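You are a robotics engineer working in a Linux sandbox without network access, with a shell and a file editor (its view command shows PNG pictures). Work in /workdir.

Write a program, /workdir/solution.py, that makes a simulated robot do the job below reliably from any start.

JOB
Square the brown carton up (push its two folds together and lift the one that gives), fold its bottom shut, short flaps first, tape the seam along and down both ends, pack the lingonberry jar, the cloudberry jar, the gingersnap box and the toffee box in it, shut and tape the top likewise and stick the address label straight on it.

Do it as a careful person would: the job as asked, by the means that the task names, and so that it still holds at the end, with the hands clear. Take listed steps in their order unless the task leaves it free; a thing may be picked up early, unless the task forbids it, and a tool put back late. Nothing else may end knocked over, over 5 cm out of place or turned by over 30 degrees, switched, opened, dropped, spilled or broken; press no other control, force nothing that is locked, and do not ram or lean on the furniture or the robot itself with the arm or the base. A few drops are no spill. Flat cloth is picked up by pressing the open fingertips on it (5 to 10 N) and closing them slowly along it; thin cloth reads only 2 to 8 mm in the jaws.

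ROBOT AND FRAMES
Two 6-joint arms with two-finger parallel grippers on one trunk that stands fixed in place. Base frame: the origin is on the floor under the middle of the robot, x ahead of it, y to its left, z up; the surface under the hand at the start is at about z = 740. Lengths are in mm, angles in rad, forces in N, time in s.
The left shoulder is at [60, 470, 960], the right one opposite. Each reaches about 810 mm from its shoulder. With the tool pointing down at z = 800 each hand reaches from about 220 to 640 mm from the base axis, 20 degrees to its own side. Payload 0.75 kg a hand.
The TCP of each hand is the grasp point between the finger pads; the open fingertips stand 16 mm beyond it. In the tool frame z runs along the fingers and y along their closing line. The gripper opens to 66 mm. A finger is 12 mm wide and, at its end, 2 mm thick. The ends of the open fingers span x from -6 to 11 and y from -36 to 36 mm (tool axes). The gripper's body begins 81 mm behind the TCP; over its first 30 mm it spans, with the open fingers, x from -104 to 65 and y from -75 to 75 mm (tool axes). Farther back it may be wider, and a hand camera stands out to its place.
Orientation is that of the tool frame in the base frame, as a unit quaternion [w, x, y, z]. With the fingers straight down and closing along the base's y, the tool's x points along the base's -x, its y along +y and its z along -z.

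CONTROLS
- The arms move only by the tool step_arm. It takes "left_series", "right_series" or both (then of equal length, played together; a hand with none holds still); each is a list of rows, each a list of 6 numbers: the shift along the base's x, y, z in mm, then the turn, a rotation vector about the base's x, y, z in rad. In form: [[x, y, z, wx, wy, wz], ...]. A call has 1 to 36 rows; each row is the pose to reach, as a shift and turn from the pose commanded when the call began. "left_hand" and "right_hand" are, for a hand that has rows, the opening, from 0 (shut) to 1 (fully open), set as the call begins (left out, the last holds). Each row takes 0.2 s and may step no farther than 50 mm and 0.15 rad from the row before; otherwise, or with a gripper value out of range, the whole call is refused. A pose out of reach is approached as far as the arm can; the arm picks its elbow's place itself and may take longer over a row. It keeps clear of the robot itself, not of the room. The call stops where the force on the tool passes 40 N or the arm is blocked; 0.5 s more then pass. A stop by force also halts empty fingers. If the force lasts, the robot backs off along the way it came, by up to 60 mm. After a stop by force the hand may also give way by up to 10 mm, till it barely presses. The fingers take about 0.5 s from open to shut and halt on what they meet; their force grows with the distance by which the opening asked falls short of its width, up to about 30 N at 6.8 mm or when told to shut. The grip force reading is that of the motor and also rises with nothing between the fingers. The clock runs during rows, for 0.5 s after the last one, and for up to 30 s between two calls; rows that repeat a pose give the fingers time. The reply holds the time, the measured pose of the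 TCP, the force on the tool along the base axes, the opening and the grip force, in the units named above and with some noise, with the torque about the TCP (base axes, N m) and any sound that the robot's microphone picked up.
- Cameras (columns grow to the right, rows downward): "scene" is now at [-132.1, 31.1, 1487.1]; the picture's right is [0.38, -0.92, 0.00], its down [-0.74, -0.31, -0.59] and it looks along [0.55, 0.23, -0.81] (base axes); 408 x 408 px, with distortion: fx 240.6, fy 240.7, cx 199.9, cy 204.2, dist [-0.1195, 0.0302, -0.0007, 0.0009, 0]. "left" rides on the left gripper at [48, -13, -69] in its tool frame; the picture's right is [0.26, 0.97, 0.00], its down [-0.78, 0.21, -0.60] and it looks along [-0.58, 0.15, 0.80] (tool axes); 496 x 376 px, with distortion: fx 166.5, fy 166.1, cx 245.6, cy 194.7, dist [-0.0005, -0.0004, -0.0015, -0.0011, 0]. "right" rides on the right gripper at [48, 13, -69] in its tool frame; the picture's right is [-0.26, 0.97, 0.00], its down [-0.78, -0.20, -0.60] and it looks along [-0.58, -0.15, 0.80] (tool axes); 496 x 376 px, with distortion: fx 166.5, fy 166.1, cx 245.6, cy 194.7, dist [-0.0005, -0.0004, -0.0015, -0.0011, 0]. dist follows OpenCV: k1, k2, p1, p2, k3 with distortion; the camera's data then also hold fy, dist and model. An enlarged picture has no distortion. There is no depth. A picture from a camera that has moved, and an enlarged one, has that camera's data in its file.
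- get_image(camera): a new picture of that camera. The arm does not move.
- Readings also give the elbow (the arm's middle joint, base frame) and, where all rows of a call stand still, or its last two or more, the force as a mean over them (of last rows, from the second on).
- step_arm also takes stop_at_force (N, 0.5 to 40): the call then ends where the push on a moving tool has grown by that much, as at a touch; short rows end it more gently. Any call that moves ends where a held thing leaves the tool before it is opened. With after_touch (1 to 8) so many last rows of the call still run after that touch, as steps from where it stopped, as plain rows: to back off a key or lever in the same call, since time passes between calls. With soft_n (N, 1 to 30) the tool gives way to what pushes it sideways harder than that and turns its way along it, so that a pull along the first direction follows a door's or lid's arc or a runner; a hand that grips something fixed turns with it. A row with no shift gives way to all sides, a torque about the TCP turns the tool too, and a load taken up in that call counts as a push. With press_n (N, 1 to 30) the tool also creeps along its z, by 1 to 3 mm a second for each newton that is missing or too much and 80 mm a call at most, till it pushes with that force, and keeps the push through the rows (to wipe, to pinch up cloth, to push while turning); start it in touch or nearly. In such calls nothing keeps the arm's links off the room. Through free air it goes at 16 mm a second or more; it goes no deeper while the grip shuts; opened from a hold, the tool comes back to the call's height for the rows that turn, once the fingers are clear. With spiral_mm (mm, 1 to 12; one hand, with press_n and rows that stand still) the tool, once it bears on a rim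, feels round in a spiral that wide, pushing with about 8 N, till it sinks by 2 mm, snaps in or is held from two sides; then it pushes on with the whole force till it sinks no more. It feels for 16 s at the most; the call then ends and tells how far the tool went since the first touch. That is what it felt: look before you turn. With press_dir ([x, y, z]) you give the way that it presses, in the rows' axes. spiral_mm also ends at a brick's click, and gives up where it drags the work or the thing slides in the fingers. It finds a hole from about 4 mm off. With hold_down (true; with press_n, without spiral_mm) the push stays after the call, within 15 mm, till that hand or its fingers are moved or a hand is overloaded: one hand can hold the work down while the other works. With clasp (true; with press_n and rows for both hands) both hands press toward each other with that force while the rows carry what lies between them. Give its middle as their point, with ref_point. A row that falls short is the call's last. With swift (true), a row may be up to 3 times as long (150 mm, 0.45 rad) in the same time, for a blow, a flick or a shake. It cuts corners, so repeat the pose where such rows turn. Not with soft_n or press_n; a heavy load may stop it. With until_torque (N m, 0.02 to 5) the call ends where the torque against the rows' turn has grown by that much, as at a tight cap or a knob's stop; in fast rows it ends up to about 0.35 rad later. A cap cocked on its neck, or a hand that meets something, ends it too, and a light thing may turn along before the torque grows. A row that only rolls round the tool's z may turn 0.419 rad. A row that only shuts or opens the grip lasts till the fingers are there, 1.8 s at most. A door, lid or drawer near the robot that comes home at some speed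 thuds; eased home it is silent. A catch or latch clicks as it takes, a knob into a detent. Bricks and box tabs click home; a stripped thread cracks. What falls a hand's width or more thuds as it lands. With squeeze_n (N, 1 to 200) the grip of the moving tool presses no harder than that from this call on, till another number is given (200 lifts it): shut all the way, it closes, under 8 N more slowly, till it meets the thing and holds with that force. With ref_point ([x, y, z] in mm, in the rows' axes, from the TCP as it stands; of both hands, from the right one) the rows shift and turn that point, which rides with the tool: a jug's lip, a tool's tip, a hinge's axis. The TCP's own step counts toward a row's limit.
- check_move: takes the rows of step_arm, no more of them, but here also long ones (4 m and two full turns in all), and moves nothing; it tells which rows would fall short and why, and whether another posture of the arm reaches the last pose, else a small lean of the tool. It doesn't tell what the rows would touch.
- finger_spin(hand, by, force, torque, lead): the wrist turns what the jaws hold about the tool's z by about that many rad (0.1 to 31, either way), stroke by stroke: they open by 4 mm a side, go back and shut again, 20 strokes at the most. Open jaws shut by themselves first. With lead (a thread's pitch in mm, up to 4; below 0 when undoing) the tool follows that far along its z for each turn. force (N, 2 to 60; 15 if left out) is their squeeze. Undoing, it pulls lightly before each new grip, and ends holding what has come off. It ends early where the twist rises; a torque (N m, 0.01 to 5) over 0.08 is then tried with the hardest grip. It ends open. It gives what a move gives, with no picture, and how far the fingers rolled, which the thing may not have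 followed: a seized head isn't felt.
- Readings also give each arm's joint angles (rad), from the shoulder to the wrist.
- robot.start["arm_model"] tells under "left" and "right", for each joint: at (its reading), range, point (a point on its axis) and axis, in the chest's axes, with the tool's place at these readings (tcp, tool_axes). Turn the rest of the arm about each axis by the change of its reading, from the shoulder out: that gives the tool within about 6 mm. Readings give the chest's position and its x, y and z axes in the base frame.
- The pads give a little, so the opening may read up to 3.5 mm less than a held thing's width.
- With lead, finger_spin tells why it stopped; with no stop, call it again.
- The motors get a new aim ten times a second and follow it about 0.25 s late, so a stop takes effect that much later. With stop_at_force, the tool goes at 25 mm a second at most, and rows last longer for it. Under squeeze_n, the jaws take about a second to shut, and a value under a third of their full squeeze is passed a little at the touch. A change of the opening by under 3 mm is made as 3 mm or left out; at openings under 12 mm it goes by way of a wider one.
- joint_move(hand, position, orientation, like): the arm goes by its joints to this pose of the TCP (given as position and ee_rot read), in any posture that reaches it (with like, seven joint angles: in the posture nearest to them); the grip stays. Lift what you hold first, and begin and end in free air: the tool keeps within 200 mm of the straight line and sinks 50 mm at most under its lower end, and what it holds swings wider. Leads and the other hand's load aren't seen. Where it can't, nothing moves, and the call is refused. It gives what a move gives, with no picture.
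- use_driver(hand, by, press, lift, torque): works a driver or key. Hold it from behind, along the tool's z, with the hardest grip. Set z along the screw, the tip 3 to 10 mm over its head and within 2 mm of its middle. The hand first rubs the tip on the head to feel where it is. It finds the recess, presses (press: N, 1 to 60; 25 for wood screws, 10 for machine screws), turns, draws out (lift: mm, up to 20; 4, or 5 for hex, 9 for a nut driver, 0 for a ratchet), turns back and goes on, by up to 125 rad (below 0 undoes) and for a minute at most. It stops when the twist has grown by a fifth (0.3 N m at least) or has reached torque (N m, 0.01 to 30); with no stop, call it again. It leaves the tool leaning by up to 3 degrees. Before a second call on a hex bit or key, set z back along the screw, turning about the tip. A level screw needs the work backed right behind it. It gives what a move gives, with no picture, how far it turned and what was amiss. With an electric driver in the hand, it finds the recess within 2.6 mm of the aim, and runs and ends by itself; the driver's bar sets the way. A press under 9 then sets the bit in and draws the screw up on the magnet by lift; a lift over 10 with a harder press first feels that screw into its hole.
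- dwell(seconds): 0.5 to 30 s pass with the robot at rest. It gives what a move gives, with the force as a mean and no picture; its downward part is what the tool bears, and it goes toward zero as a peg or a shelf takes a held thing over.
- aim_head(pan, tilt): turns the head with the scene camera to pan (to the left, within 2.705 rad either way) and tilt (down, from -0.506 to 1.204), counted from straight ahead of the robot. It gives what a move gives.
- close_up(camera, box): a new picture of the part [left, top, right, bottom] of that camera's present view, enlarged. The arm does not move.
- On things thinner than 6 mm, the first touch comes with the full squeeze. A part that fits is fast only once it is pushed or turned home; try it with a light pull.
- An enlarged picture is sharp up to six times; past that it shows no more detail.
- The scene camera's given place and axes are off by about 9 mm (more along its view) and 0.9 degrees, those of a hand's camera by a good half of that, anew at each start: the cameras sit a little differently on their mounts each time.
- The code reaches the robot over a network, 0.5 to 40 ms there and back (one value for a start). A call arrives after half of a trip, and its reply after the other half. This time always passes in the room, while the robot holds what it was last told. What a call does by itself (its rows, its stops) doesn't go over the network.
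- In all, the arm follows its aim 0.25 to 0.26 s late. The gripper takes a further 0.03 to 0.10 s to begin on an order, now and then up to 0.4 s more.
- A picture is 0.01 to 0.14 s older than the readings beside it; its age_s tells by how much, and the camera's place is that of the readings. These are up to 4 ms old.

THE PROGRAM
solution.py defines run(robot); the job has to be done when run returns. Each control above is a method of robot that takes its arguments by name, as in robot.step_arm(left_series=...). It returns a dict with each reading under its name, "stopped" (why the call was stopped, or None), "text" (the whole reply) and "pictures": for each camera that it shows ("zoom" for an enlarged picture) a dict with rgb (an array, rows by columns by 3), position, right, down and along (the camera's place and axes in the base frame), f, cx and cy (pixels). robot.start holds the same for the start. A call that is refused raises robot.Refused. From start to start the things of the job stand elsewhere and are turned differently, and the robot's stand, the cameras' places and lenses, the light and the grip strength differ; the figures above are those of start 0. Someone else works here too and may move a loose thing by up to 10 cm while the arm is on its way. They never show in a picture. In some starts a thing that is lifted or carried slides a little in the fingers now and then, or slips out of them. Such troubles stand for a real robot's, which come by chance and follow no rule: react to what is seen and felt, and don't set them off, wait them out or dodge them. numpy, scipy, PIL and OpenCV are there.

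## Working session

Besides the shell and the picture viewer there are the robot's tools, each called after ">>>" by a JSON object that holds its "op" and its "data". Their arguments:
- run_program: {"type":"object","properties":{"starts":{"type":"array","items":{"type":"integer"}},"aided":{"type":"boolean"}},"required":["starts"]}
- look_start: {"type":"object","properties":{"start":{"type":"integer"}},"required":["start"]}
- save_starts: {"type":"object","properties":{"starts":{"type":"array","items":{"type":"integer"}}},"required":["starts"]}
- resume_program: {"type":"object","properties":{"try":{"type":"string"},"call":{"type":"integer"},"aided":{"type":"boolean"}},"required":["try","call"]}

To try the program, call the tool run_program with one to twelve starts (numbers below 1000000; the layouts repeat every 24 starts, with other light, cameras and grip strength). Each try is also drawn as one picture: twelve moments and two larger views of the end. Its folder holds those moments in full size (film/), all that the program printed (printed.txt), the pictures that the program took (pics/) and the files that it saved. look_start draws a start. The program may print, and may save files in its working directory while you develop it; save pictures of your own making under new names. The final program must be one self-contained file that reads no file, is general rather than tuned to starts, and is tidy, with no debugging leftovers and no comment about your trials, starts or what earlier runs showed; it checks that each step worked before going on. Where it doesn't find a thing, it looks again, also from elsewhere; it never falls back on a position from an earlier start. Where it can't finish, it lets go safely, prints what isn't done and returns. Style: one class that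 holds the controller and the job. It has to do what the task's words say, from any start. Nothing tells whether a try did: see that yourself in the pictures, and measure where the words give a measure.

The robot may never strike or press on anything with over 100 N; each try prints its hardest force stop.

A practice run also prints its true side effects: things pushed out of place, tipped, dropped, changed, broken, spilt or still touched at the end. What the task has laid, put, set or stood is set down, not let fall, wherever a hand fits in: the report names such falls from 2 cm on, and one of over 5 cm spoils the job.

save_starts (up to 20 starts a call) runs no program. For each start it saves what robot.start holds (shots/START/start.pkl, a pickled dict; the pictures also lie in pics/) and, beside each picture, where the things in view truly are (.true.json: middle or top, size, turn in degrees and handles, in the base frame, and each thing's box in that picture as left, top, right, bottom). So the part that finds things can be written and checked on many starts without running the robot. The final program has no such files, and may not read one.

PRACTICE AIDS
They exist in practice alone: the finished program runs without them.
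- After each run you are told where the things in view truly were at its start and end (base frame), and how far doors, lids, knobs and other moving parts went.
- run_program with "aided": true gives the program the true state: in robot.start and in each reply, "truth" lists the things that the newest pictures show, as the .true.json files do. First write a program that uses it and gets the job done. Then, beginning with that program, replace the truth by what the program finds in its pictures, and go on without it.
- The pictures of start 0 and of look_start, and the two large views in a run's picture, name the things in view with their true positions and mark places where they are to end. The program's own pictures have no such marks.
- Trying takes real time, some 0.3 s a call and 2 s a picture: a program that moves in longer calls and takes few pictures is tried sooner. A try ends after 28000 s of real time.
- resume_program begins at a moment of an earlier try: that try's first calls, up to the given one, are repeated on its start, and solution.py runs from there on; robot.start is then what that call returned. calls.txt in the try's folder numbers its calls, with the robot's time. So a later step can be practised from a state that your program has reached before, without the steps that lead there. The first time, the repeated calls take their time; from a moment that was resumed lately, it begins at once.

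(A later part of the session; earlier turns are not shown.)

```bash
cd /workdir/dev; ls; wc -l c*.py dev.py mock.py; cat go.sh; cat c0_geom.py
```

```text
007_start20.pkl
007_start8.pkl
a.txt
a_.py
b.txt
b133.pkl
c0_geom.py
c1_motion.py
c2_cal.py
c3_plan.py
c4_shape.py
c5_job.py
c6_see.py
c7_fit.py
c8_look.py
cal.py
cal125.pkl
cal8.pkl
dev.py
drag16.pkl
drag55.pkl
ds.py
e.sh
e1.py
e10.py
e11.py
e12.py
e13.py
e14.py
e15.py
e16.py
e17.py
e18.py
e19.py
e2.py
e20.py
e21.py
e22.py
e23.py
e24.py
e25.py
e26.py
e27.py
e28.py
e29.py
e3.py
e30.py
e31.py
e32.py
e33.py
e34.py
e35.py
e36.py
e37.py
e4.py
e5.py
e7.py
e8.py
e9.py
ed.py
f1.py
f125.pkl
f2.py
f3.py
f4.py
f5.py
f6.py
fit.py
folded49.pkl
fr.py
g1.py
g2.py
g3.py
g4.py
go.sh
grip13.pkl
hold36.pkl
hover37.pkl
im.py
lay.py
ld.py
lf.sh
lg.sh
lib.py
lq.sh
mall.sh
mid52.pkl
mk.py
mk.sh
mm.sh
mock.py
mont.py
mshow.sh
old
old_c5.txt
p1.py
p10.py
p11.py
p125.pkl
p2.py
p3.py
p4.py
p5.py
p6.py
p7.py
p8.py
p9.py
plot.py
pre41.pkl
py
q1.py
q2.py
q3.py
q4.py
q5.pkl
q5.py
q6.py
q7.py
q8.py
ready49.pkl
ro.py
s125.pkl
sf32.pkl
sf35.pkl
sn.sh
sq.py
sq24.pkl
st.py
st137.pkl
st2.py
st3.py
st32.pkl
st4.py
st5.py
st6.py
st7.py
st8.py
sv.py
t1.py
t125.pkl
t133.pkl
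t2.py
t2125.pkl
t3.py
t4.py
t80.pkl
taped40.pkl
tools.py
top.py
top37.pkl
tp.py
tr.py
tt.py
v1.py
v2.py
vert13.pkl
wp.pkl
wt.py
x1.py
x2.py
x3.py
xv.py
   269 c0_geom.py
   211 c1_motion.py
   148 c2_cal.py
   228 c3_plan.py
   514 c4_shape.py
   561 c5_job.py
   222 c6_see.py
    87 c7_fit.py
   169 c8_look.py
    60 cal.py
   159 dev.py
    54 mock.py
  2682 total
#!/bin/bash
# go.sh 'python settings' [state] [exp.py]
(echo "$1"; cat /workdir/dev/${3:-f1.py}) > /tmp/exp.py; cd /workdir/dev; python3 mk.py /tmp/exp.py $2
import collections
import contextlib
import itertools
import math

import cv2
import numpy as np
from scipy.optimize import least_squares
from scipy.spatial.transform import Rotation

HANDS = ('left', 'right')
SIDE = {'left': -1, 'right': 1}
OTHER = {'left': 'right', 'right': 'left'}
TABLE = 740.0
ITEMS = ('gingersnap box', 'toffee box', 'lingonberry jar', 'cloudberry jar')
UP = np.array([0.0, 0.0, 1.0])
DOWN = np.diag([-1.0, 1.0, -1.0])
FLANGE = np.array([[0.0, 0.0, 1.0], [0.0, 1.0, 0.0], [-1.0, 0.0, 0.0]])
JOINT_RANGE = np.array([[-3.054, 3.054], [-1.815, 1.221], [0.035, 3.106],
                        [-3.054, 3.054], [-1.832, 2.199], [-3.054, 3.054]])
TIP = 16.0                                  # fingertips beyond the TCP
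TOE, HEEL = (-0.5, 0, TIP), (10.0, 0, TIP)  # the corners of their ends; the heel is on the camera's side


class Failed(Exception):
    """A step of the job can't be done."""


def vec(*values):
    return np.array(values, float)


def unit(v):
    return np.asarray(v, float) / np.linalg.norm(v)


def turn(rotvec):
    return cv2.Rodrigues(np.asarray(rotvec, float))[0]


def turn_of(matrix):
    return Rotation.from_matrix(matrix).as_rotvec()


def about(axis, degrees):
    """Rotation matrices about a coordinate axis, for one angle or many."""
    angle = np.radians(degrees)
    i, j = (axis + 1) % 3, (axis + 2) % 3
    m = np.zeros(np.shape(angle) + (3, 3))
    m[..., axis, axis] = 1
    m[..., i, i] = m[..., j, j] = np.cos(angle)
    m[..., j, i] = np.sin(angle)
    m[..., i, j] = -m[..., j, i]
    return m


def rx(degrees):
    return about(0, degrees)


def ry(degrees):
    return about(1, degrees)


def rz(degrees):
    return about(2, degrees)


def cos(degrees):
    return math.cos(math.radians(degrees))


def sin(degrees):
    return math.sin(math.radians(degrees))


def bearing(v):
    return math.degrees(math.atan2(v[1], v[0]))


def wrap(degrees, period=360.0):
    return (degrees + period / 2) % period - period / 2


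def tool(heading, dip=90.0, roll=0.0):
    """Tool axes for fingers that point along a heading, `dip` degrees below level.
    At roll 0 the jaws close sideways and the hand's camera is underneath."""
    return rz(heading) @ ry(dip - 90) @ DOWN @ rz(roll)


def reaching(point, axes, spot):
    """The tool pose that puts its `spot` (tool axes) at a point."""
    return point - axes @ np.asarray(spot, float), axes


def raised(pose, by):
    return pose[0] + by * UP, pose[1]


def backed(pose, by):
    return pose[0] - by * pose[1][:, 2], pose[1]


def within(frame, pose):
    """A pose that is given in a frame (origin, axes), in the base frame."""
    return frame[0] + frame[1] @ pose[0], frame[1] @ pose[1]


def relative(frame, pose):
    return frame[1].T @ (pose[0] - frame[0]), frame[1].T @ pose[1]


def carrier(thing, grasp):
    """The tool pose that brings a held thing, which lies at `grasp` in the tool's frame, to a pose."""
    axes = thing[1] @ grasp[1].T
    return thing[0] - axes @ grasp[0], axes


def between(a, b, part):
    return a[0] + part * (b[0] - a[0]), turn(part * turn_of(b[1] @ a[1].T)) @ a[1]


def shoulder_of(hand):
    return vec(60, -470 * SIDE[hand], 960)


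def arm_frames(hand, q):
    """Elbow, wrist, the axes of upper arm, forearm and rolled forearm, and the tool's axes."""
    a, side = np.degrees(q), SIDE[hand]
    upper = rz(side * a[..., 0]) @ ry(a[..., 1])
    fore = upper @ ry(a[..., 2] - 90)
    rolled = fore @ rx(side * a[..., 3])
    elbow = shoulder_of(hand) + upper @ vec(60, 0, 300)
    return elbow, elbow + 300 * fore[..., 0], upper, fore, rolled, rolled @ ry(a[..., 4]) @ rx(side * a[..., 5]) @ FLANGE


def forward(hand, q):
    _, wrist, _, _, _, axes = arm_frames(hand, q)
    return wrist + 200 * axes[..., 2], axes


def inverse(hand, position, axes, bend):
    """Joint angles for tool poses, with the wrist bent to the side `bend`, and how far (in mm) they are from a limit."""
    w = position - 200 * axes[..., 2] - shoulder_of(hand)
    upper, crank, length = math.hypot(60, 300), math.atan2(60, 300), np.linalg.norm(w, axis=-1)
    span = np.clip(length, 50, upper + 299.9)
    yaw = np.arctan2(w[..., 1], w[..., 0])
    q2 = (np.arctan2(np.hypot(w[..., 0], w[..., 1]), w[..., 2]) - crank
          - np.arccos((upper**2 + span**2 - 9e4) / (2 * upper * span)))
    q3 = math.pi + crank - np.arccos((upper**2 + 9e4 - span**2) / (600 * upper))
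    m = np.swapaxes(rz(np.degrees(yaw)) @ ry(np.degrees(q2 + q3) - 90), -1, -2) @ axes @ FLANGE.T
    q = np.stack([SIDE[hand] * yaw, q2, q3, SIDE[hand] * np.arctan2(bend * m[..., 1, 0], -bend * m[..., 2, 0]),
                  bend * np.arccos(np.clip(m[..., 0, 0], -1, 1)),
                  SIDE[hand] * np.arctan2(bend * m[..., 0, 1], bend * m[..., 0, 2])], axis=-1)
    free = np.minimum(q - JOINT_RANGE[:, 0], JOINT_RANGE[:, 1] - q).min(axis=-1)
    reach = upper + 286 - length
    return q, np.minimum(np.minimum(reach, 0.4 * reach), 150 * np.minimum(free - 0.06, np.abs(q[..., 4]) - 0.1))


def subdivide(paths, stride, swing):
    """Poses along straight lines through each hand's poses, the hands in step: positions and axes."""
    length = max(len(p) for p in paths.values())
    lines = {}
    for hand, path in paths.items():
        path = list(path) + [path[-1]] * (length + (length == 1) - len(path))
        p, r = np.array([x[0] for x in path]), np.array([x[1] for x in path])
        lines[hand] = p, r, np.diff(p, axis=0), turn_of(r[1:] @ np.swapaxes(r[:-1], 1, 2))
    counts = np.max([np.maximum(np.linalg.norm(d, axis=1) / stride, np.linalg.norm(w, axis=1) / swing)
                     for _, _, d, w in lines.values()], axis=0)
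    counts = np.maximum(1, np.ceil(counts - 1e-6)).astype(int)
    leg = np.r_[0, np.repeat(np.arange(len(counts)), counts)]
    part = np.concatenate([[0]] + [np.arange(1, n + 1) / n for n in counts])[:, None]
    return {h: (p[leg] + d[leg] * part, Rotation.from_rotvec(w[leg] * part).as_matrix() @ r[leg])
            for h, (p, r, d, w) in lines.items()}


def joint_axes(hand, q):
    """A point on each joint's axis, and the axes' directions."""
    elbow, wrist, upper, fore, rolled, axes = arm_frames(hand, q)
    side, shoulder = SIDE[hand], shoulder_of(hand)
    return (np.array([shoulder, shoulder, elbow, wrist, wrist, wrist]),
            np.array([side * UP, upper[:, 1], upper[:, 1], side * fore[:, 0], rolled[:, 1], side * axes[:, 2]]))


def joint_torques(pivots, directions, point, force):
    """The torque (N m) of a force at a point about each joint."""
    return (np.cross(point - pivots, force) * directions).sum(axis=1) / 1000


def arm_weight(hand, q):
    pivots, directions = joint_axes(hand, q)
    shoulder, elbow, wrist = pivots[1:4]
    masses = ((0.8, shoulder + 0.7 * (elbow - shoulder), 1), (0.75, elbow + 0.6 * (wrist - elbow), 2),
              (0.72, wrist + forward(hand, q)[1] @ vec(-8, 0, 90), 5))
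    return sum(joint_torques(pivots, directions, at, -9.81 * mass * UP) * (np.arange(6) <= link) for mass, at, link in masses)


def block(low, high):
    """A box as its middle, axes and half sizes."""
    low, high = vec(*low), vec(*high)
    return (low + high) / 2, np.eye(3), np.abs(high - low) / 2


def placed(frame, boxes):
    return [(*within(frame, b), b[2]) for b in boxes]


def skin(boxes, step):
    """Points on the faces of boxes."""
    points = []
    for middle, axes, half in boxes:
        grid = np.stack(np.meshgrid(*[np.linspace(-1, 1, 2 + int(2 * h / step)) for h in half]), -1).reshape(-1, 3)
        points.append(middle + (grid[np.abs(grid).max(axis=1) > 0.999] * half) @ axes.T)
    return np.concatenate(points)


def gaps(points, boxes, far=60.0):
    """For each set of points its least distance from the boxes, below zero inside them."""
    least = np.full(len(points), far)
    low, high = points.min(axis=1), points.max(axis=1)
    for middle, axes, half in boxes:
        extent = np.abs(axes) @ half + far
        near = ((low < middle + extent) & (high > middle - extent)).all(axis=1)
        if near.any():
            d = np.abs((points[near] - middle) @ axes) - half
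            outside = np.maximum(d, 0)
            distance = np.sqrt(np.einsum('ijk,ijk->ij', outside, outside))
            distance += np.minimum(np.maximum(np.maximum(d[..., 0], d[..., 1]), d[..., 2]), 0)
            least[near] = np.minimum(least[near], distance.min(axis=1))
    return least


def project(view, points):
    p = np.atleast_2d(points) - view['position']
    depth = np.maximum(p @ view['along'], 1e-3)
    x, y = p @ view['right'] / depth, p @ view['down'] / depth
    if 'dist' in view:
        k1, k2, p1, p2, k3 = view['dist']
        r2 = np.minimum(x * x + y * y, 4.0)
        gain = 1 + r2 * (k1 + r2 * (k2 + r2 * k3))
        x, y = (x * gain + 2 * p1 * x * y + p2 * (r2 + 2 * x * x),
                y * gain + p1 * (r2 + 2 * y * y) + 2 * p2 * x * y)
    return np.column_stack([view['f'] * x + view['cx'], view.get('fy', view['f']) * y + view['cy']])


def rays(view, pixels):
    pixels = np.atleast_2d(np.asarray(pixels, float))
    n = (pixels - (view['cx'], view['cy'])) / (view['f'], view.get('fy', view['f']))
    if 'dist' in view:
        n = cv2.undistortPoints(n[:, None, :], np.eye(3), np.asarray(view['dist'], float))[:, 0, :]
    d = n[:, :1] * view['right'] + n[:, 1:] * view['down'] + view['along']
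    return d / np.linalg.norm(d, axis=1, keepdims=True)


def on_level(view, pixels, z):
    d = rays(view, pixels)
    return view['position'] + d * ((z - view['position'][2]) / d[:, 2])[:, None]


def displaced(view, position, rotation):
    """The same picture, taken from `position` by the camera turned by `rotation`."""
    return {**view, 'position': position, **{k: rotation @ view[k] for k in ('right', 'down', 'along')}}


def resample(view, points):
    """The picture's colours at a grid of points."""
    pixels = np.clip(project(view, points.reshape(-1, 3)), -50, 5000).astype(np.float32)
    return cv2.remap(view['rgb'], pixels.reshape(*points.shape[:2], 2), None, cv2.INTER_LINEAR)
```

```bash
cd /workdir/dev; cat c1_motion.py c3_plan.py
```

```text
class Motion:
    SAG = vec(0, -3.9, -1.8, -12, -3, 0) / 1000           # rad for each N m of the arm's weight
    RUB = vec(2.4, 9.0, 8.3, 2.8, 4.1, 3.1) / 1000        # rad that a joint trails its command
    GIVE = vec(4, 4, 6, 37, 37, 60) / 1000                # rad for each N m of a load
    RUB_LOADED = vec(0, 1.5, 0, 0, 0, 0) / 1000           # and more for each N m

    def init_motion(self, robot):
        self.robot = robot
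        self.reading = robot.start
        self.joint_error = {h: np.zeros(6) for h in HANDS}
        self.mount_error = {c: np.zeros(6) for c in HANDS + ('scene',)}
        self.aim, self.sent, self.slack, self.trim = {}, {}, {}, {}
        self.grasp = None
        self.push = {}
        self.opening = {h: 66.0 for h in HANDS}
        self.held = {h: [] for h in HANDS}
        self.world, self.things, self.wood = {}, {}, {}
        for hand in HANDS:
            self.restart(hand)
            self.resync(hand)

    # ------------------------------------------------------------------ arms

    def call(self, name, **arguments):
        reply = getattr(self.robot, name)(**arguments)
        if 'left_position' in reply:
            self.reading = reply
        return reply

    def heard(self):
        return ' '.join(line for line in self.reading['text'].splitlines() if line.startswith('heard'))

    def read_joints(self, hand):
        return np.delete(np.array(self.reading[hand + '_joint angles'], float), 2)

    def joints(self, hand):
        return self.read_joints(hand) + self.joint_error[hand]

    def pose(self, hand):
        return forward(hand, self.joints(hand))

    def aimed(self, hand):
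        return forward(hand, self.aim[hand])

    def width(self, hand):
        return self.reading[hand + '_gripper_width']

    def restart(self, hand):
        """Take the arm's present pose as the commanded one."""
        self.aim[hand] = self.joints(hand)
        self.sent[hand] = self.read_joints(hand)
        self.slack[hand] = np.zeros(6)
        self.trim[hand] = np.zeros(6)

    def resync(self, hand):
        """In free air: reckon the commanded pose anew from the reading."""
        self.aim[hand] = self.joints(hand)
        self.trim[hand] = np.zeros(6)
        self.sent[hand] = self.order(hand, self.aim[hand])

    def order(self, hand, q):
        """The joint command that brings the soft, rubbing joints to the true angles q."""
        self.slack[hand] = np.clip(self.slack[hand] + (q - self.aim[hand]) / 0.002, -1, 1)
        self.trim[hand] = self.trim[hand] * np.exp(-np.abs(q - self.aim[hand]) / 0.08)
        self.aim[hand] = q
        weight = arm_weight(hand, q)
        order = q - self.joint_error[hand] + self.SAG * weight + self.trim[hand]
        if hand == 'right' and self.grasp is not None:
            order = order + self.GIVE * joint_torques(*joint_axes(hand, q), within(forward(hand, q), self.grasp)[0], 3.0 * UP)
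        if hand in self.push:
            position, axes = forward(hand, q)
            order = order + self.GIVE * joint_torques(*joint_axes(hand, q), position + TIP * axes[:, 2], axes @ self.push[hand])
        return order + self.slack[hand] * (self.RUB + self.RUB_LOADED * np.abs(weight))

    def send(self, orders, grips=None, **options):
        """Play lists of joint commands; says whether the arms went through without a stop."""
        hands = list(orders)
        self.opening.update(grips or {})
        last = {h: self.sent[h] for h in hands}
        rows = []
        for step in zip(*orders.values()):
            step = dict(zip(hands, step))
            parts = max(self.row_count(h, last[h], step[h]) for h in hands)
            rows += [{h: last[h] + (step[h] - last[h]) * (k + 1) / parts for h in hands} for k in range(parts)]
            last = step
        while rows:
            series = {h: [] for h in hands}
            begin = {h: forward(h, self.sent[h]) for h in hands}
            count = 0
            for row in rows[:36]:
                poses = {h: forward(h, row[h]) for h in hands}
                turns = {h: turn_of(poses[h][1] @ begin[h][1].T) for h in hands}
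                if max(np.linalg.norm(t) for t in turns.values()) > 2.8:
                    break
                for h in hands:
                    series[h].append([float(v) for v in (*(poses[h][0] - begin[h][0]), *turns[h])])
                count += 1
            arguments = {h + '_series': series[h] for h in hands}
            arguments.update({h + '_hand': float(np.clip(w / 66.0, 0, 1)) for h, w in (grips or {}).items()})
            if self.call('step_arm', **arguments, **options)['stopped']:
                for h in hands:
                    self.restart(h)
                return False
            self.sent.update(rows[count - 1])
            rows = rows[count:]
            if any(f'{h} hand out of reach' in self.reading['text'] and np.abs(self.sent[h] - self.read_joints(h)).max() > 0.1 for h in hands):
                for h in hands:
                    self.resync(h)
                return False
        return True

    @staticmethod
    def row_count(hand, q0, q1):
        p, r = forward(hand, np.linspace(q0, q1, 7))
        turns = turn_of(r[1:] @ np.swapaxes(r[:-1], 1, 2))
        return max(1, math.ceil(6 * max(np.linalg.norm(np.diff(p, axis=0), axis=1).max() / 46,
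                                        np.linalg.norm(turns, axis=1).max() / 0.138)))

    def play(self, tracks, grips=None, rest=0, **options):
        """Play lists of true joint angles, one list a hand; the shorter list waits at its end."""
        length = max(len(t) for t in tracks.values()) + rest
        return self.send({h: [self.order(h, t[min(i, len(t) - 1)]) for i in range(length)] for h, t in tracks.items()}, grips, **options)

    def leap(self, hand, q):
        """Go by the joints, which is the only sure way through the straight wrist."""
        orders = np.linspace(self.sent[hand], self.order(hand, q), 7)[1:]
        position, axes = forward(hand, orders[-1])
        try:
            went = not self.call('joint_move', hand=hand, position=position.tolist(), like=np.insert(orders[-1], 2, 0).tolist(),
                                 orientation=np.roll(Rotation.from_matrix(axes).as_quat(), 1).tolist())['stopped']
            self.sent[hand] = orders[-1]
        except self.robot.Refused:
            went = self.send({hand: list(orders)})
        if not went or np.abs(self.joints(hand) - q).max() > 0.15:
            self.resync(hand)
            return False
        return True

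    def trace(self, paths, stride=20.0, swing=0.09):
        """Joint tracks along straight lines through poses (position, axes), the hands in step."""
        tracks = {}
        for hand, poses in subdivide({h: [self.aimed(h), *p] for h, p in paths.items()}, stride, swing).items():
            track, room = inverse(hand, *poses, np.sign(self.aim[hand][4]))
            if room[1:].min() < min(-11, room[0] - 1) or np.abs(np.diff(track, axis=0)).max() > 1.2:
                raise Failed(f'the {hand} hand cannot reach {np.round(paths[hand][-1][0])}')
            tracks[hand] = list(track[1:])
        return tracks

    def follow(self, paths, stride=20.0, swing=0.09, grips=None, **options):
        """Go along straight lines through poses. The joints' friction can feign a push, so one stop is passed over."""
        tracks = self.trace(paths, stride, swing)
        if not self.play(tracks, grips, **options):
            done = int(np.argmin(sum(np.abs(np.array(t) - self.aim[h]).sum(axis=1) for h, t in tracks.items())))
            if not self.play({h: t[done:] for h, t in tracks.items()}, grips, **options):
                raise Failed(f'the {" or the ".join(paths)} hand is held up')

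    def grip(self, grips, rows=3, **options):
        return self.send({h: [self.sent[h]] * rows for h in grips}, grips, **options)

    def bear(self, forces):
        """Let the fingertips press with about these forces, which turn with the hands, from now on; None ends it."""
        for hand, force in forces.items():
            self.push.pop(hand, None)
            if force is not None:
                self.push[hand] = self.aimed(hand)[1].T @ force
        return self.send({h: list(np.linspace(self.sent[h], self.order(h, self.aim[h]), 6)[1:]) for h in forces})

    def lag(self, hand):
        """How far the TCP is behind its aim."""
        return self.aimed(hand)[0] - self.pose(hand)[0]

    def take_in(self, hand, part):
        """In free air: put a part of the lag down to the commanded pose, which is known only by reckoning."""
        position, axes = forward(hand, self.sent[hand])
        twist = turn_of(self.pose(hand)[1] @ self.aimed(hand)[1].T)
        axes = turn(part * twist * (np.linalg.norm(twist) > 0.025)) @ axes
        self.sent[hand] = inverse(hand, position - part * self.lag(hand), axes, np.sign(self.sent[hand][4]))[0]

    def settle(self, *hands, within=1.5):
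        """In free air: take out what is left between aim and reading."""
        for _ in range(2):
            orders = {}
            for h in hands:
                miss = self.aim[h] - self.joints(h)
                if np.linalg.norm(self.lag(h)) > within or np.abs(miss).max() > 0.015 * within:
                    moving = np.abs(miss) > 0.002
                    self.trim[h] = self.trim[h] + np.where(moving, 0.8 * miss, 0)
                    self.slack[h] = np.where(moving, np.sign(miss), self.slack[h])
                    orders[h] = list(np.linspace(self.sent[h], self.order(h, self.aim[h]), 5)[1:])
            if orders:
                self.send(orders)

    # --------------------------------------------------------------- cameras

    def corrected(self, camera, picture, q=None, joint_error=None, mount=None):
        """A picture with its camera's true place."""
        mount = self.mount_error[camera] if mount is None else mount
        if camera == 'scene':
            axes = np.column_stack([picture['right'], picture['down'], picture['along']])
            return displaced(picture, picture['position'] + axes @ mount[:3], axes @ turn(mount[3:]) @ axes.T)
        q = self.read_joints(camera) if q is None else q
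        joint_error = self.joint_error[camera] if joint_error is None else joint_error
        (p0, r0), (p1, r1) = forward(camera, q), forward(camera, q + joint_error)
        return displaced(picture, p1 + r1 @ (r0.T @ (picture['position'] - p0) + mount[:3]), r1 @ turn(mount[3:]) @ r0.T)

    def picture(self, camera):
        return self.call('get_image', camera=camera)['pictures'][camera]

    def enlarged(self, camera, box):
        return self.call('close_up', camera=camera, box=[int(round(v)) for v in box])['pictures']['zoom']


class Planner:
    BODY = [block((-300, -640, 0), (178, 640, 838))] + [block((-90, y - 110, 800), (135, y + 110, 1000)) for y in (-470, 470)]
    PALM = [block((-38, -76, -101), (19, 76, -76)), block((-115, -22, -141), (-38, 22, -95)),
            block((19, -30, -92), (65, 30, -72)), block((-32, -38, -137), (24, 38, -101)),
            block((-28, -30, -225), (28, 30, -137))]
    PALM_SKIN = skin(PALM, 26)
    FOREARM = skin([block((-30, -32, -28), (290, 32, 28))], 45)

    # -------------------------------------------------------------- planning

    @staticmethod
    def finger_points(opening):
        """Points on the fingers, and which of them belong to the tips."""
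        points = []
        for z in (16, 4, -8, -21, -34, -48, -62, -76):
            low, high = np.interp(z, (-57, 16), (-27, -2)), np.interp(z, (-57, 16), (27, 11))
            for y in (opening / 2, min(76, opening / 2 + 3 + 0.466 * (16 - z))):
                points += [(x, s * y, z) for x in (low, high) for s in (1, -1)]
        points = np.array(points)
        return points, points[:, 2] > -25

    def arm_boxes(self, hand, q, opening=None, held=None):
        elbow, _, upper, fore, _, _ = arm_frames(hand, q)
        half = (self.opening[hand] if opening is None else opening) / 2
        fingers = [block((-13, -half - 14, -10), (16, half + 14, 16)), block((-27, -half - 38, -76), (27, half + 38, -10))]
        return (placed(forward(hand, q), self.PALM + fingers + (self.held[hand] if held is None else held))
                + placed((elbow, fore), [block((-35, -35, -32), (300, 35, 32))])
                + placed((shoulder_of(hand), upper), [block((-35, -50, 0), (80, 50, 330))]))

    def obstacles(self, *without):
        return self.BODY + [b for name, boxes in self.world.items() if name not in without for b in boxes]

    def clearance(self, hand, track, avoid, touch=None, opening=None, held=None):
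        """The arm's least distance from the boxes and the table at each posture.
        With `touch`, the fingertips and what they hold may meet those boxes and the table."""
        elbow, wrist, upper, fore, _, axes = arm_frames(hand, np.asarray(track))
        ahead = np.cross(upper[..., 1], UP)
        fingers, tips = self.finger_points(self.opening[hand] if opening is None else opening)
        held = self.held[hand] if held is None else held
        ends = np.concatenate([fingers[tips]] + ([skin(held, 24)] if held else []))
        turned = np.swapaxes(axes, 1, 2)
        origin = (wrist + 200 * axes[..., 2])[:, None]
        body = origin + np.concatenate([fingers[~tips], self.PALM_SKIN]) @ turned
        ends = origin + ends @ turned
        forearm = elbow[:, None] + self.FOREARM @ np.swapaxes(fore, 1, 2)
        strict = avoid + list(touch or ())
        least = np.min([gaps(body, strict), gaps(forearm, strict), body[..., 2].min(axis=1) - TABLE,
                        gaps(ends, avoid), np.einsum('ij,ij->i', wrist - shoulder_of(hand), ahead) - 70], axis=0)
        if hand == 'right' and self.grasp is not None:      # the gun would swivel in a steep hand
            least = np.minimum(least, 300 * (0.66 - np.abs(axes[:, 2, 2])))
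        return least if touch is not None else np.minimum(least, ends[..., 2].min(axis=1) - TABLE)

    def rate(self, paths, avoid, touch=None, openings=None, held=None, beat=-np.inf, bends=None, kink=-1.0):
        """How well the hands can follow their poses: the least room (mm) to limits and obstacles, and the tracks.
        The wrists have to stay bent by `kink`."""
        openings, held, score, tracks = openings or {}, held or {}, 40.0, {}
        options = {}
        for hand, poses in subdivide(paths, 30, 0.17).items():
            options[hand] = []
            for bend in (bends[hand],) if bends else (1, -1):
                track, room = inverse(hand, *poses, bend)
                room = room.min() - 60 * max(0.0, np.abs(np.diff(track, axis=0)).max() - 0.5) - 4 * (bend < 0)
                room = min(room, 80 * (np.abs(track[:, 4]).min() - kink))
                options[hand].append((room, bend, track))
            score = min(score, max(options[hand])[0])
        for hand, found in options.items():
            if score <= beat:
                return score, None
            tracks[hand] = max(found)[2]
            score = min(score, self.clearance(hand, tracks[hand], avoid, touch, openings.get(hand), held.get(hand)).min())
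        if len(tracks) == 2 and score > beat:
            for k in np.unique(np.linspace(0, len(tracks['left']) - 1, 6).astype(int)):
                right = self.arm_boxes('right', tracks['right'][k], openings.get('right'), held.get('right'))
                score = min(score, 12 + self.clearance('left', tracks['left'][k:k + 1], [], right, openings.get('left'), []).min())
        return score, tracks

    def choose(self, variants, avoid, touch=None, enough=20.0, beat=-np.inf, **options):
        """The best of (key, paths) pairs, or the first with enough room: its room, key, paths and tracks.
        Hands that don't depend on each other come with their own (key, path) pairs; a tuple holds groups of variants."""
        best = (beat, None, None, None)
        if isinstance(variants, tuple):
            for group in variants:
                if best[0] < enough:
                    best = max(best, self.choose(group, avoid, touch, enough, best[0], **options), key=lambda b: b[0])
            return best
        if isinstance(variants, dict):
            found = {}
            for hand, own in variants.items():
                found[hand] = self.choose(((key, {hand: path}) for key, path in own), avoid, touch, enough, beat, **options)
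                if found[hand][2] is None:
                    return best
            variants = [({h: f[1] for h, f in found.items()}, {h: f[2][h] for h, f in found.items()})]
        for key, paths in variants:
            score, tracks = self.rate(paths, avoid, touch, beat=best[0] + 0.5, **options)
            if score > best[0] + 0.5:
                best = (score, key, paths, tracks)
                if score >= enough:
                    break
        return best

    def free_way(self, hand, goal, avoid, opening):
        """Postures from the arm's present one to `goal` between which it is clear of everything."""
        for options in ((28, 1.5, 0), (16, 1.5, 0), (22, 4, 250), (12, 8, 400), (6, 14, 800)):
            way = self.search_way(hand, goal, avoid, opening, *options)
            if way is not None:
                return way
        raise Failed(f'the {hand} arm finds no free way')

    def search_way(self, hand, goal, avoid, opening, margin, give, tries):
        start = self.aim[hand]
        ends = self.clearance(hand, [start, goal], avoid, opening=opening)
        ends = np.minimum(np.maximum(ends - give, np.minimum(ends - 1.5, 1)), margin)
        tips = forward(hand, np.array([start, goal]))[0]

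        def clear(a, b):
            way = np.linspace(a, b, 2 + int(np.abs((b - a) * (1.3, 1.3, 1, 0.5, 0.6, 0.4)).sum() / 0.04))
            away = np.linalg.norm(forward(hand, way)[0][:, None] - tips, axis=2)
            need = np.minimum((ends + np.maximum(away - 15, 0) * margin / 200).min(axis=1), margin)
            for part in (slice(None, None, 5), slice(None)):
                if (self.clearance(hand, way[part], avoid, opening=opening) < need[part]).any():
                    return False
            return True

        def exits(q):
            """Postures just above or behind one."""
            pose, found = forward(hand, q), [q]
            for up, back in ((50, 0), (0, 60), (60, 60), (130, 0), (130, 90), (220, 40)):
                near, room = inverse(hand, *raised(backed(pose, back), up), np.sign(q[4]))
                if room > 0 and np.abs(near - q).max() < 1.2:
                    found.append(near)
            found += [q + vec(0, -lift, 0, 0, 0, 0) for lift in (0.2, 0.45, 0.8) if q[1] - lift > -1.2]
            return [e for e in found if e is q or clear(q, e)]

        def length(way):
            return np.abs(np.diff(way, axis=0) * (1.3, 1.3, 1, 0.5, 0.6, 0.5)).max(axis=1).sum() + 0.03 * len(way)

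        def nearest(tree, q):
            return tree[np.argmin(np.linalg.norm((np.array([branch[-1] for branch in tree]) - q) * (1.3, 1.3, 1, 0.5, 0.6, 0.4), axis=1))]

        if clear(start, goal):
            return [goal]
        first, last = exits(start), exits(goal)
        for way in sorted(([start, a, b, goal] for a in first for b in last), key=length):
            if clear(way[1], way[2]):
                return way[1:]
        random = np.random.default_rng(tries)
        trees = [[start, q] for q in first], [[goal, q] for q in last]
        for attempt in range(tries):
            own, other = trees[attempt % 2], trees[1 - attempt % 2]
            target = (start + goal) / 2 + vec(0, -0.35, -0.2, 0, 0, 0) + random.normal(size=6) * (0.5, 0.35, 0.45, 1, 0.9, 0.6)
            target = np.clip(target, JOINT_RANGE[:, 0] + 0.2, JOINT_RANGE[:, 1] - 0.2)
            branch = nearest(own, target)
            q = branch[-1] + (target - branch[-1]) * min(1, 0.6 / length([branch[-1], target]))
            if clear(branch[-1], q):
                own.append(branch + [q])
                if clear(q, nearest(other, q)[-1]):
                    way = (own[-1] + nearest(other, q)[::-1])[::1 - 2 * (attempt % 2)]
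                    kept = [0]
                    while kept[-1] < len(way) - 1:
                        kept.append(next(k for k in range(len(way) - 1, 0, -1) if k == kept[-1] + 1 or clear(way[kept[-1]], way[k])))
                    return [way[k] for k in kept[1:]]
        return None

    def sweep(self, hand, way, pace):
        """A track through postures, easing in and out."""
        way = np.array([self.aim[hand], *way])
        fine = np.concatenate([way[:1]] + [np.linspace(a, b, 25)[1:] for a, b in zip(way, way[1:])])
        p, r = forward(hand, fine)
        steps = np.max([np.linalg.norm(np.diff(p, axis=0), axis=1) / 42, np.abs(np.diff(fine, axis=0)).max(axis=1) / 0.14,
                        np.linalg.norm(turn_of(r[1:] @ np.swapaxes(r[:-1], 1, 2)), axis=1) / 0.125], axis=0)
        rows = np.r_[0, np.cumsum(steps + 1e-6)] / pace
        marks = np.r_[np.linspace(0, rows[-1], math.ceil(rows[-1]) + 1)[1:-1], rows[-1] - min(0.3, rows[-1] / 3), rows[-1]]
        return list(np.column_stack([np.interp(marks, rows, fine[:, j]) for j in range(6)]))

    def travel(self, goals, grips=None, pace=1.0, without=()):
        """Go to joint angles through free air, both arms at once where they keep clear of each other."""
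        grips, avoid = grips or {}, self.obstacles(*without)
        widths = {**self.opening, **grips}
        if len(goals) == 2:
            tracks = {h: self.sweep(h, self.free_way(h, q, avoid, widths[h]), pace) for h, q in goals.items()}
            pairs = [[t[min(k, len(t) - 1)] for t in (tracks['left'], tracks['right'])]
                     for k in range(max(len(t) for t in tracks.values()))]
            apart = [self.clearance('left', [a], self.arm_boxes('right', b), opening=66)[0] for a, b in pairs]
            bent = all(np.abs(np.array(t)[:, 4]).min() > 0.1 for t in tracks.values())
            if bent and min(apart) >= min(25, apart[0] - 2, apart[-1] - 2) and self.play(tracks, grips):
                return self.arrive(*goals)
        for hand in sorted(goals, key=lambda h: SIDE[h] * forward(h, goals[h])[0][1]):
            others = avoid + self.arm_boxes(OTHER[hand], self.aim[OTHER[hand]])
            for _ in range(3):
                track = self.sweep(hand, self.free_way(hand, goals[hand], others, widths[hand]), pace)
                if self.swing(hand, track, {hand: grips[hand]} if hand in grips else None):
                    break
                self.resync(hand)
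            else:
                raise Failed(f'the {hand} arm does not get through')
            self.arrive(hand)

    def swing(self, hand, track, grips):
        for straight, part in itertools.groupby(track[:-1], key=lambda q: abs(q[4]) < 0.22):
            part = list(part)
            after = track[[q is part[-1] for q in track].index(True) + 1]
            if straight and after[4] * self.aim[hand][4] < 0:
                if not self.leap(hand, after):
                    return False
            elif after is not track[-1]:
                if not self.play({hand: part}, grips):
                    return False
            else:
                return self.play({hand: part + [after]}, grips)
        return self.play({hand: track[-1:]}, grips)

    def arrive(self, *hands):
        for hand in hands:
            if not self.held[hand]:
                self.take_in(hand, 0.8 if np.linalg.norm(self.lag(hand)) > 3 else 0.25)

    def posture(self, hand, pose):
        (q, room), (flipped, other) = inverse(hand, *pose, 1), inverse(hand, *pose, -1)
        if max(room, other) < 0:
            raise Failed(f'the {hand} hand cannot reach {np.round(pose[0])}')
        return q if room > 0 else flipped

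    def park(self, *hands, pace=1.0):
        goals = {h: self.posture(h, (vec(300, -520 * SIDE[h], 1090), DOWN)) for h in hands}
        goals = {h: q for h, q in goals.items() if np.abs(q - self.aim[h]).max() > 0.05}
        self.travel(goals, pace=pace)
```

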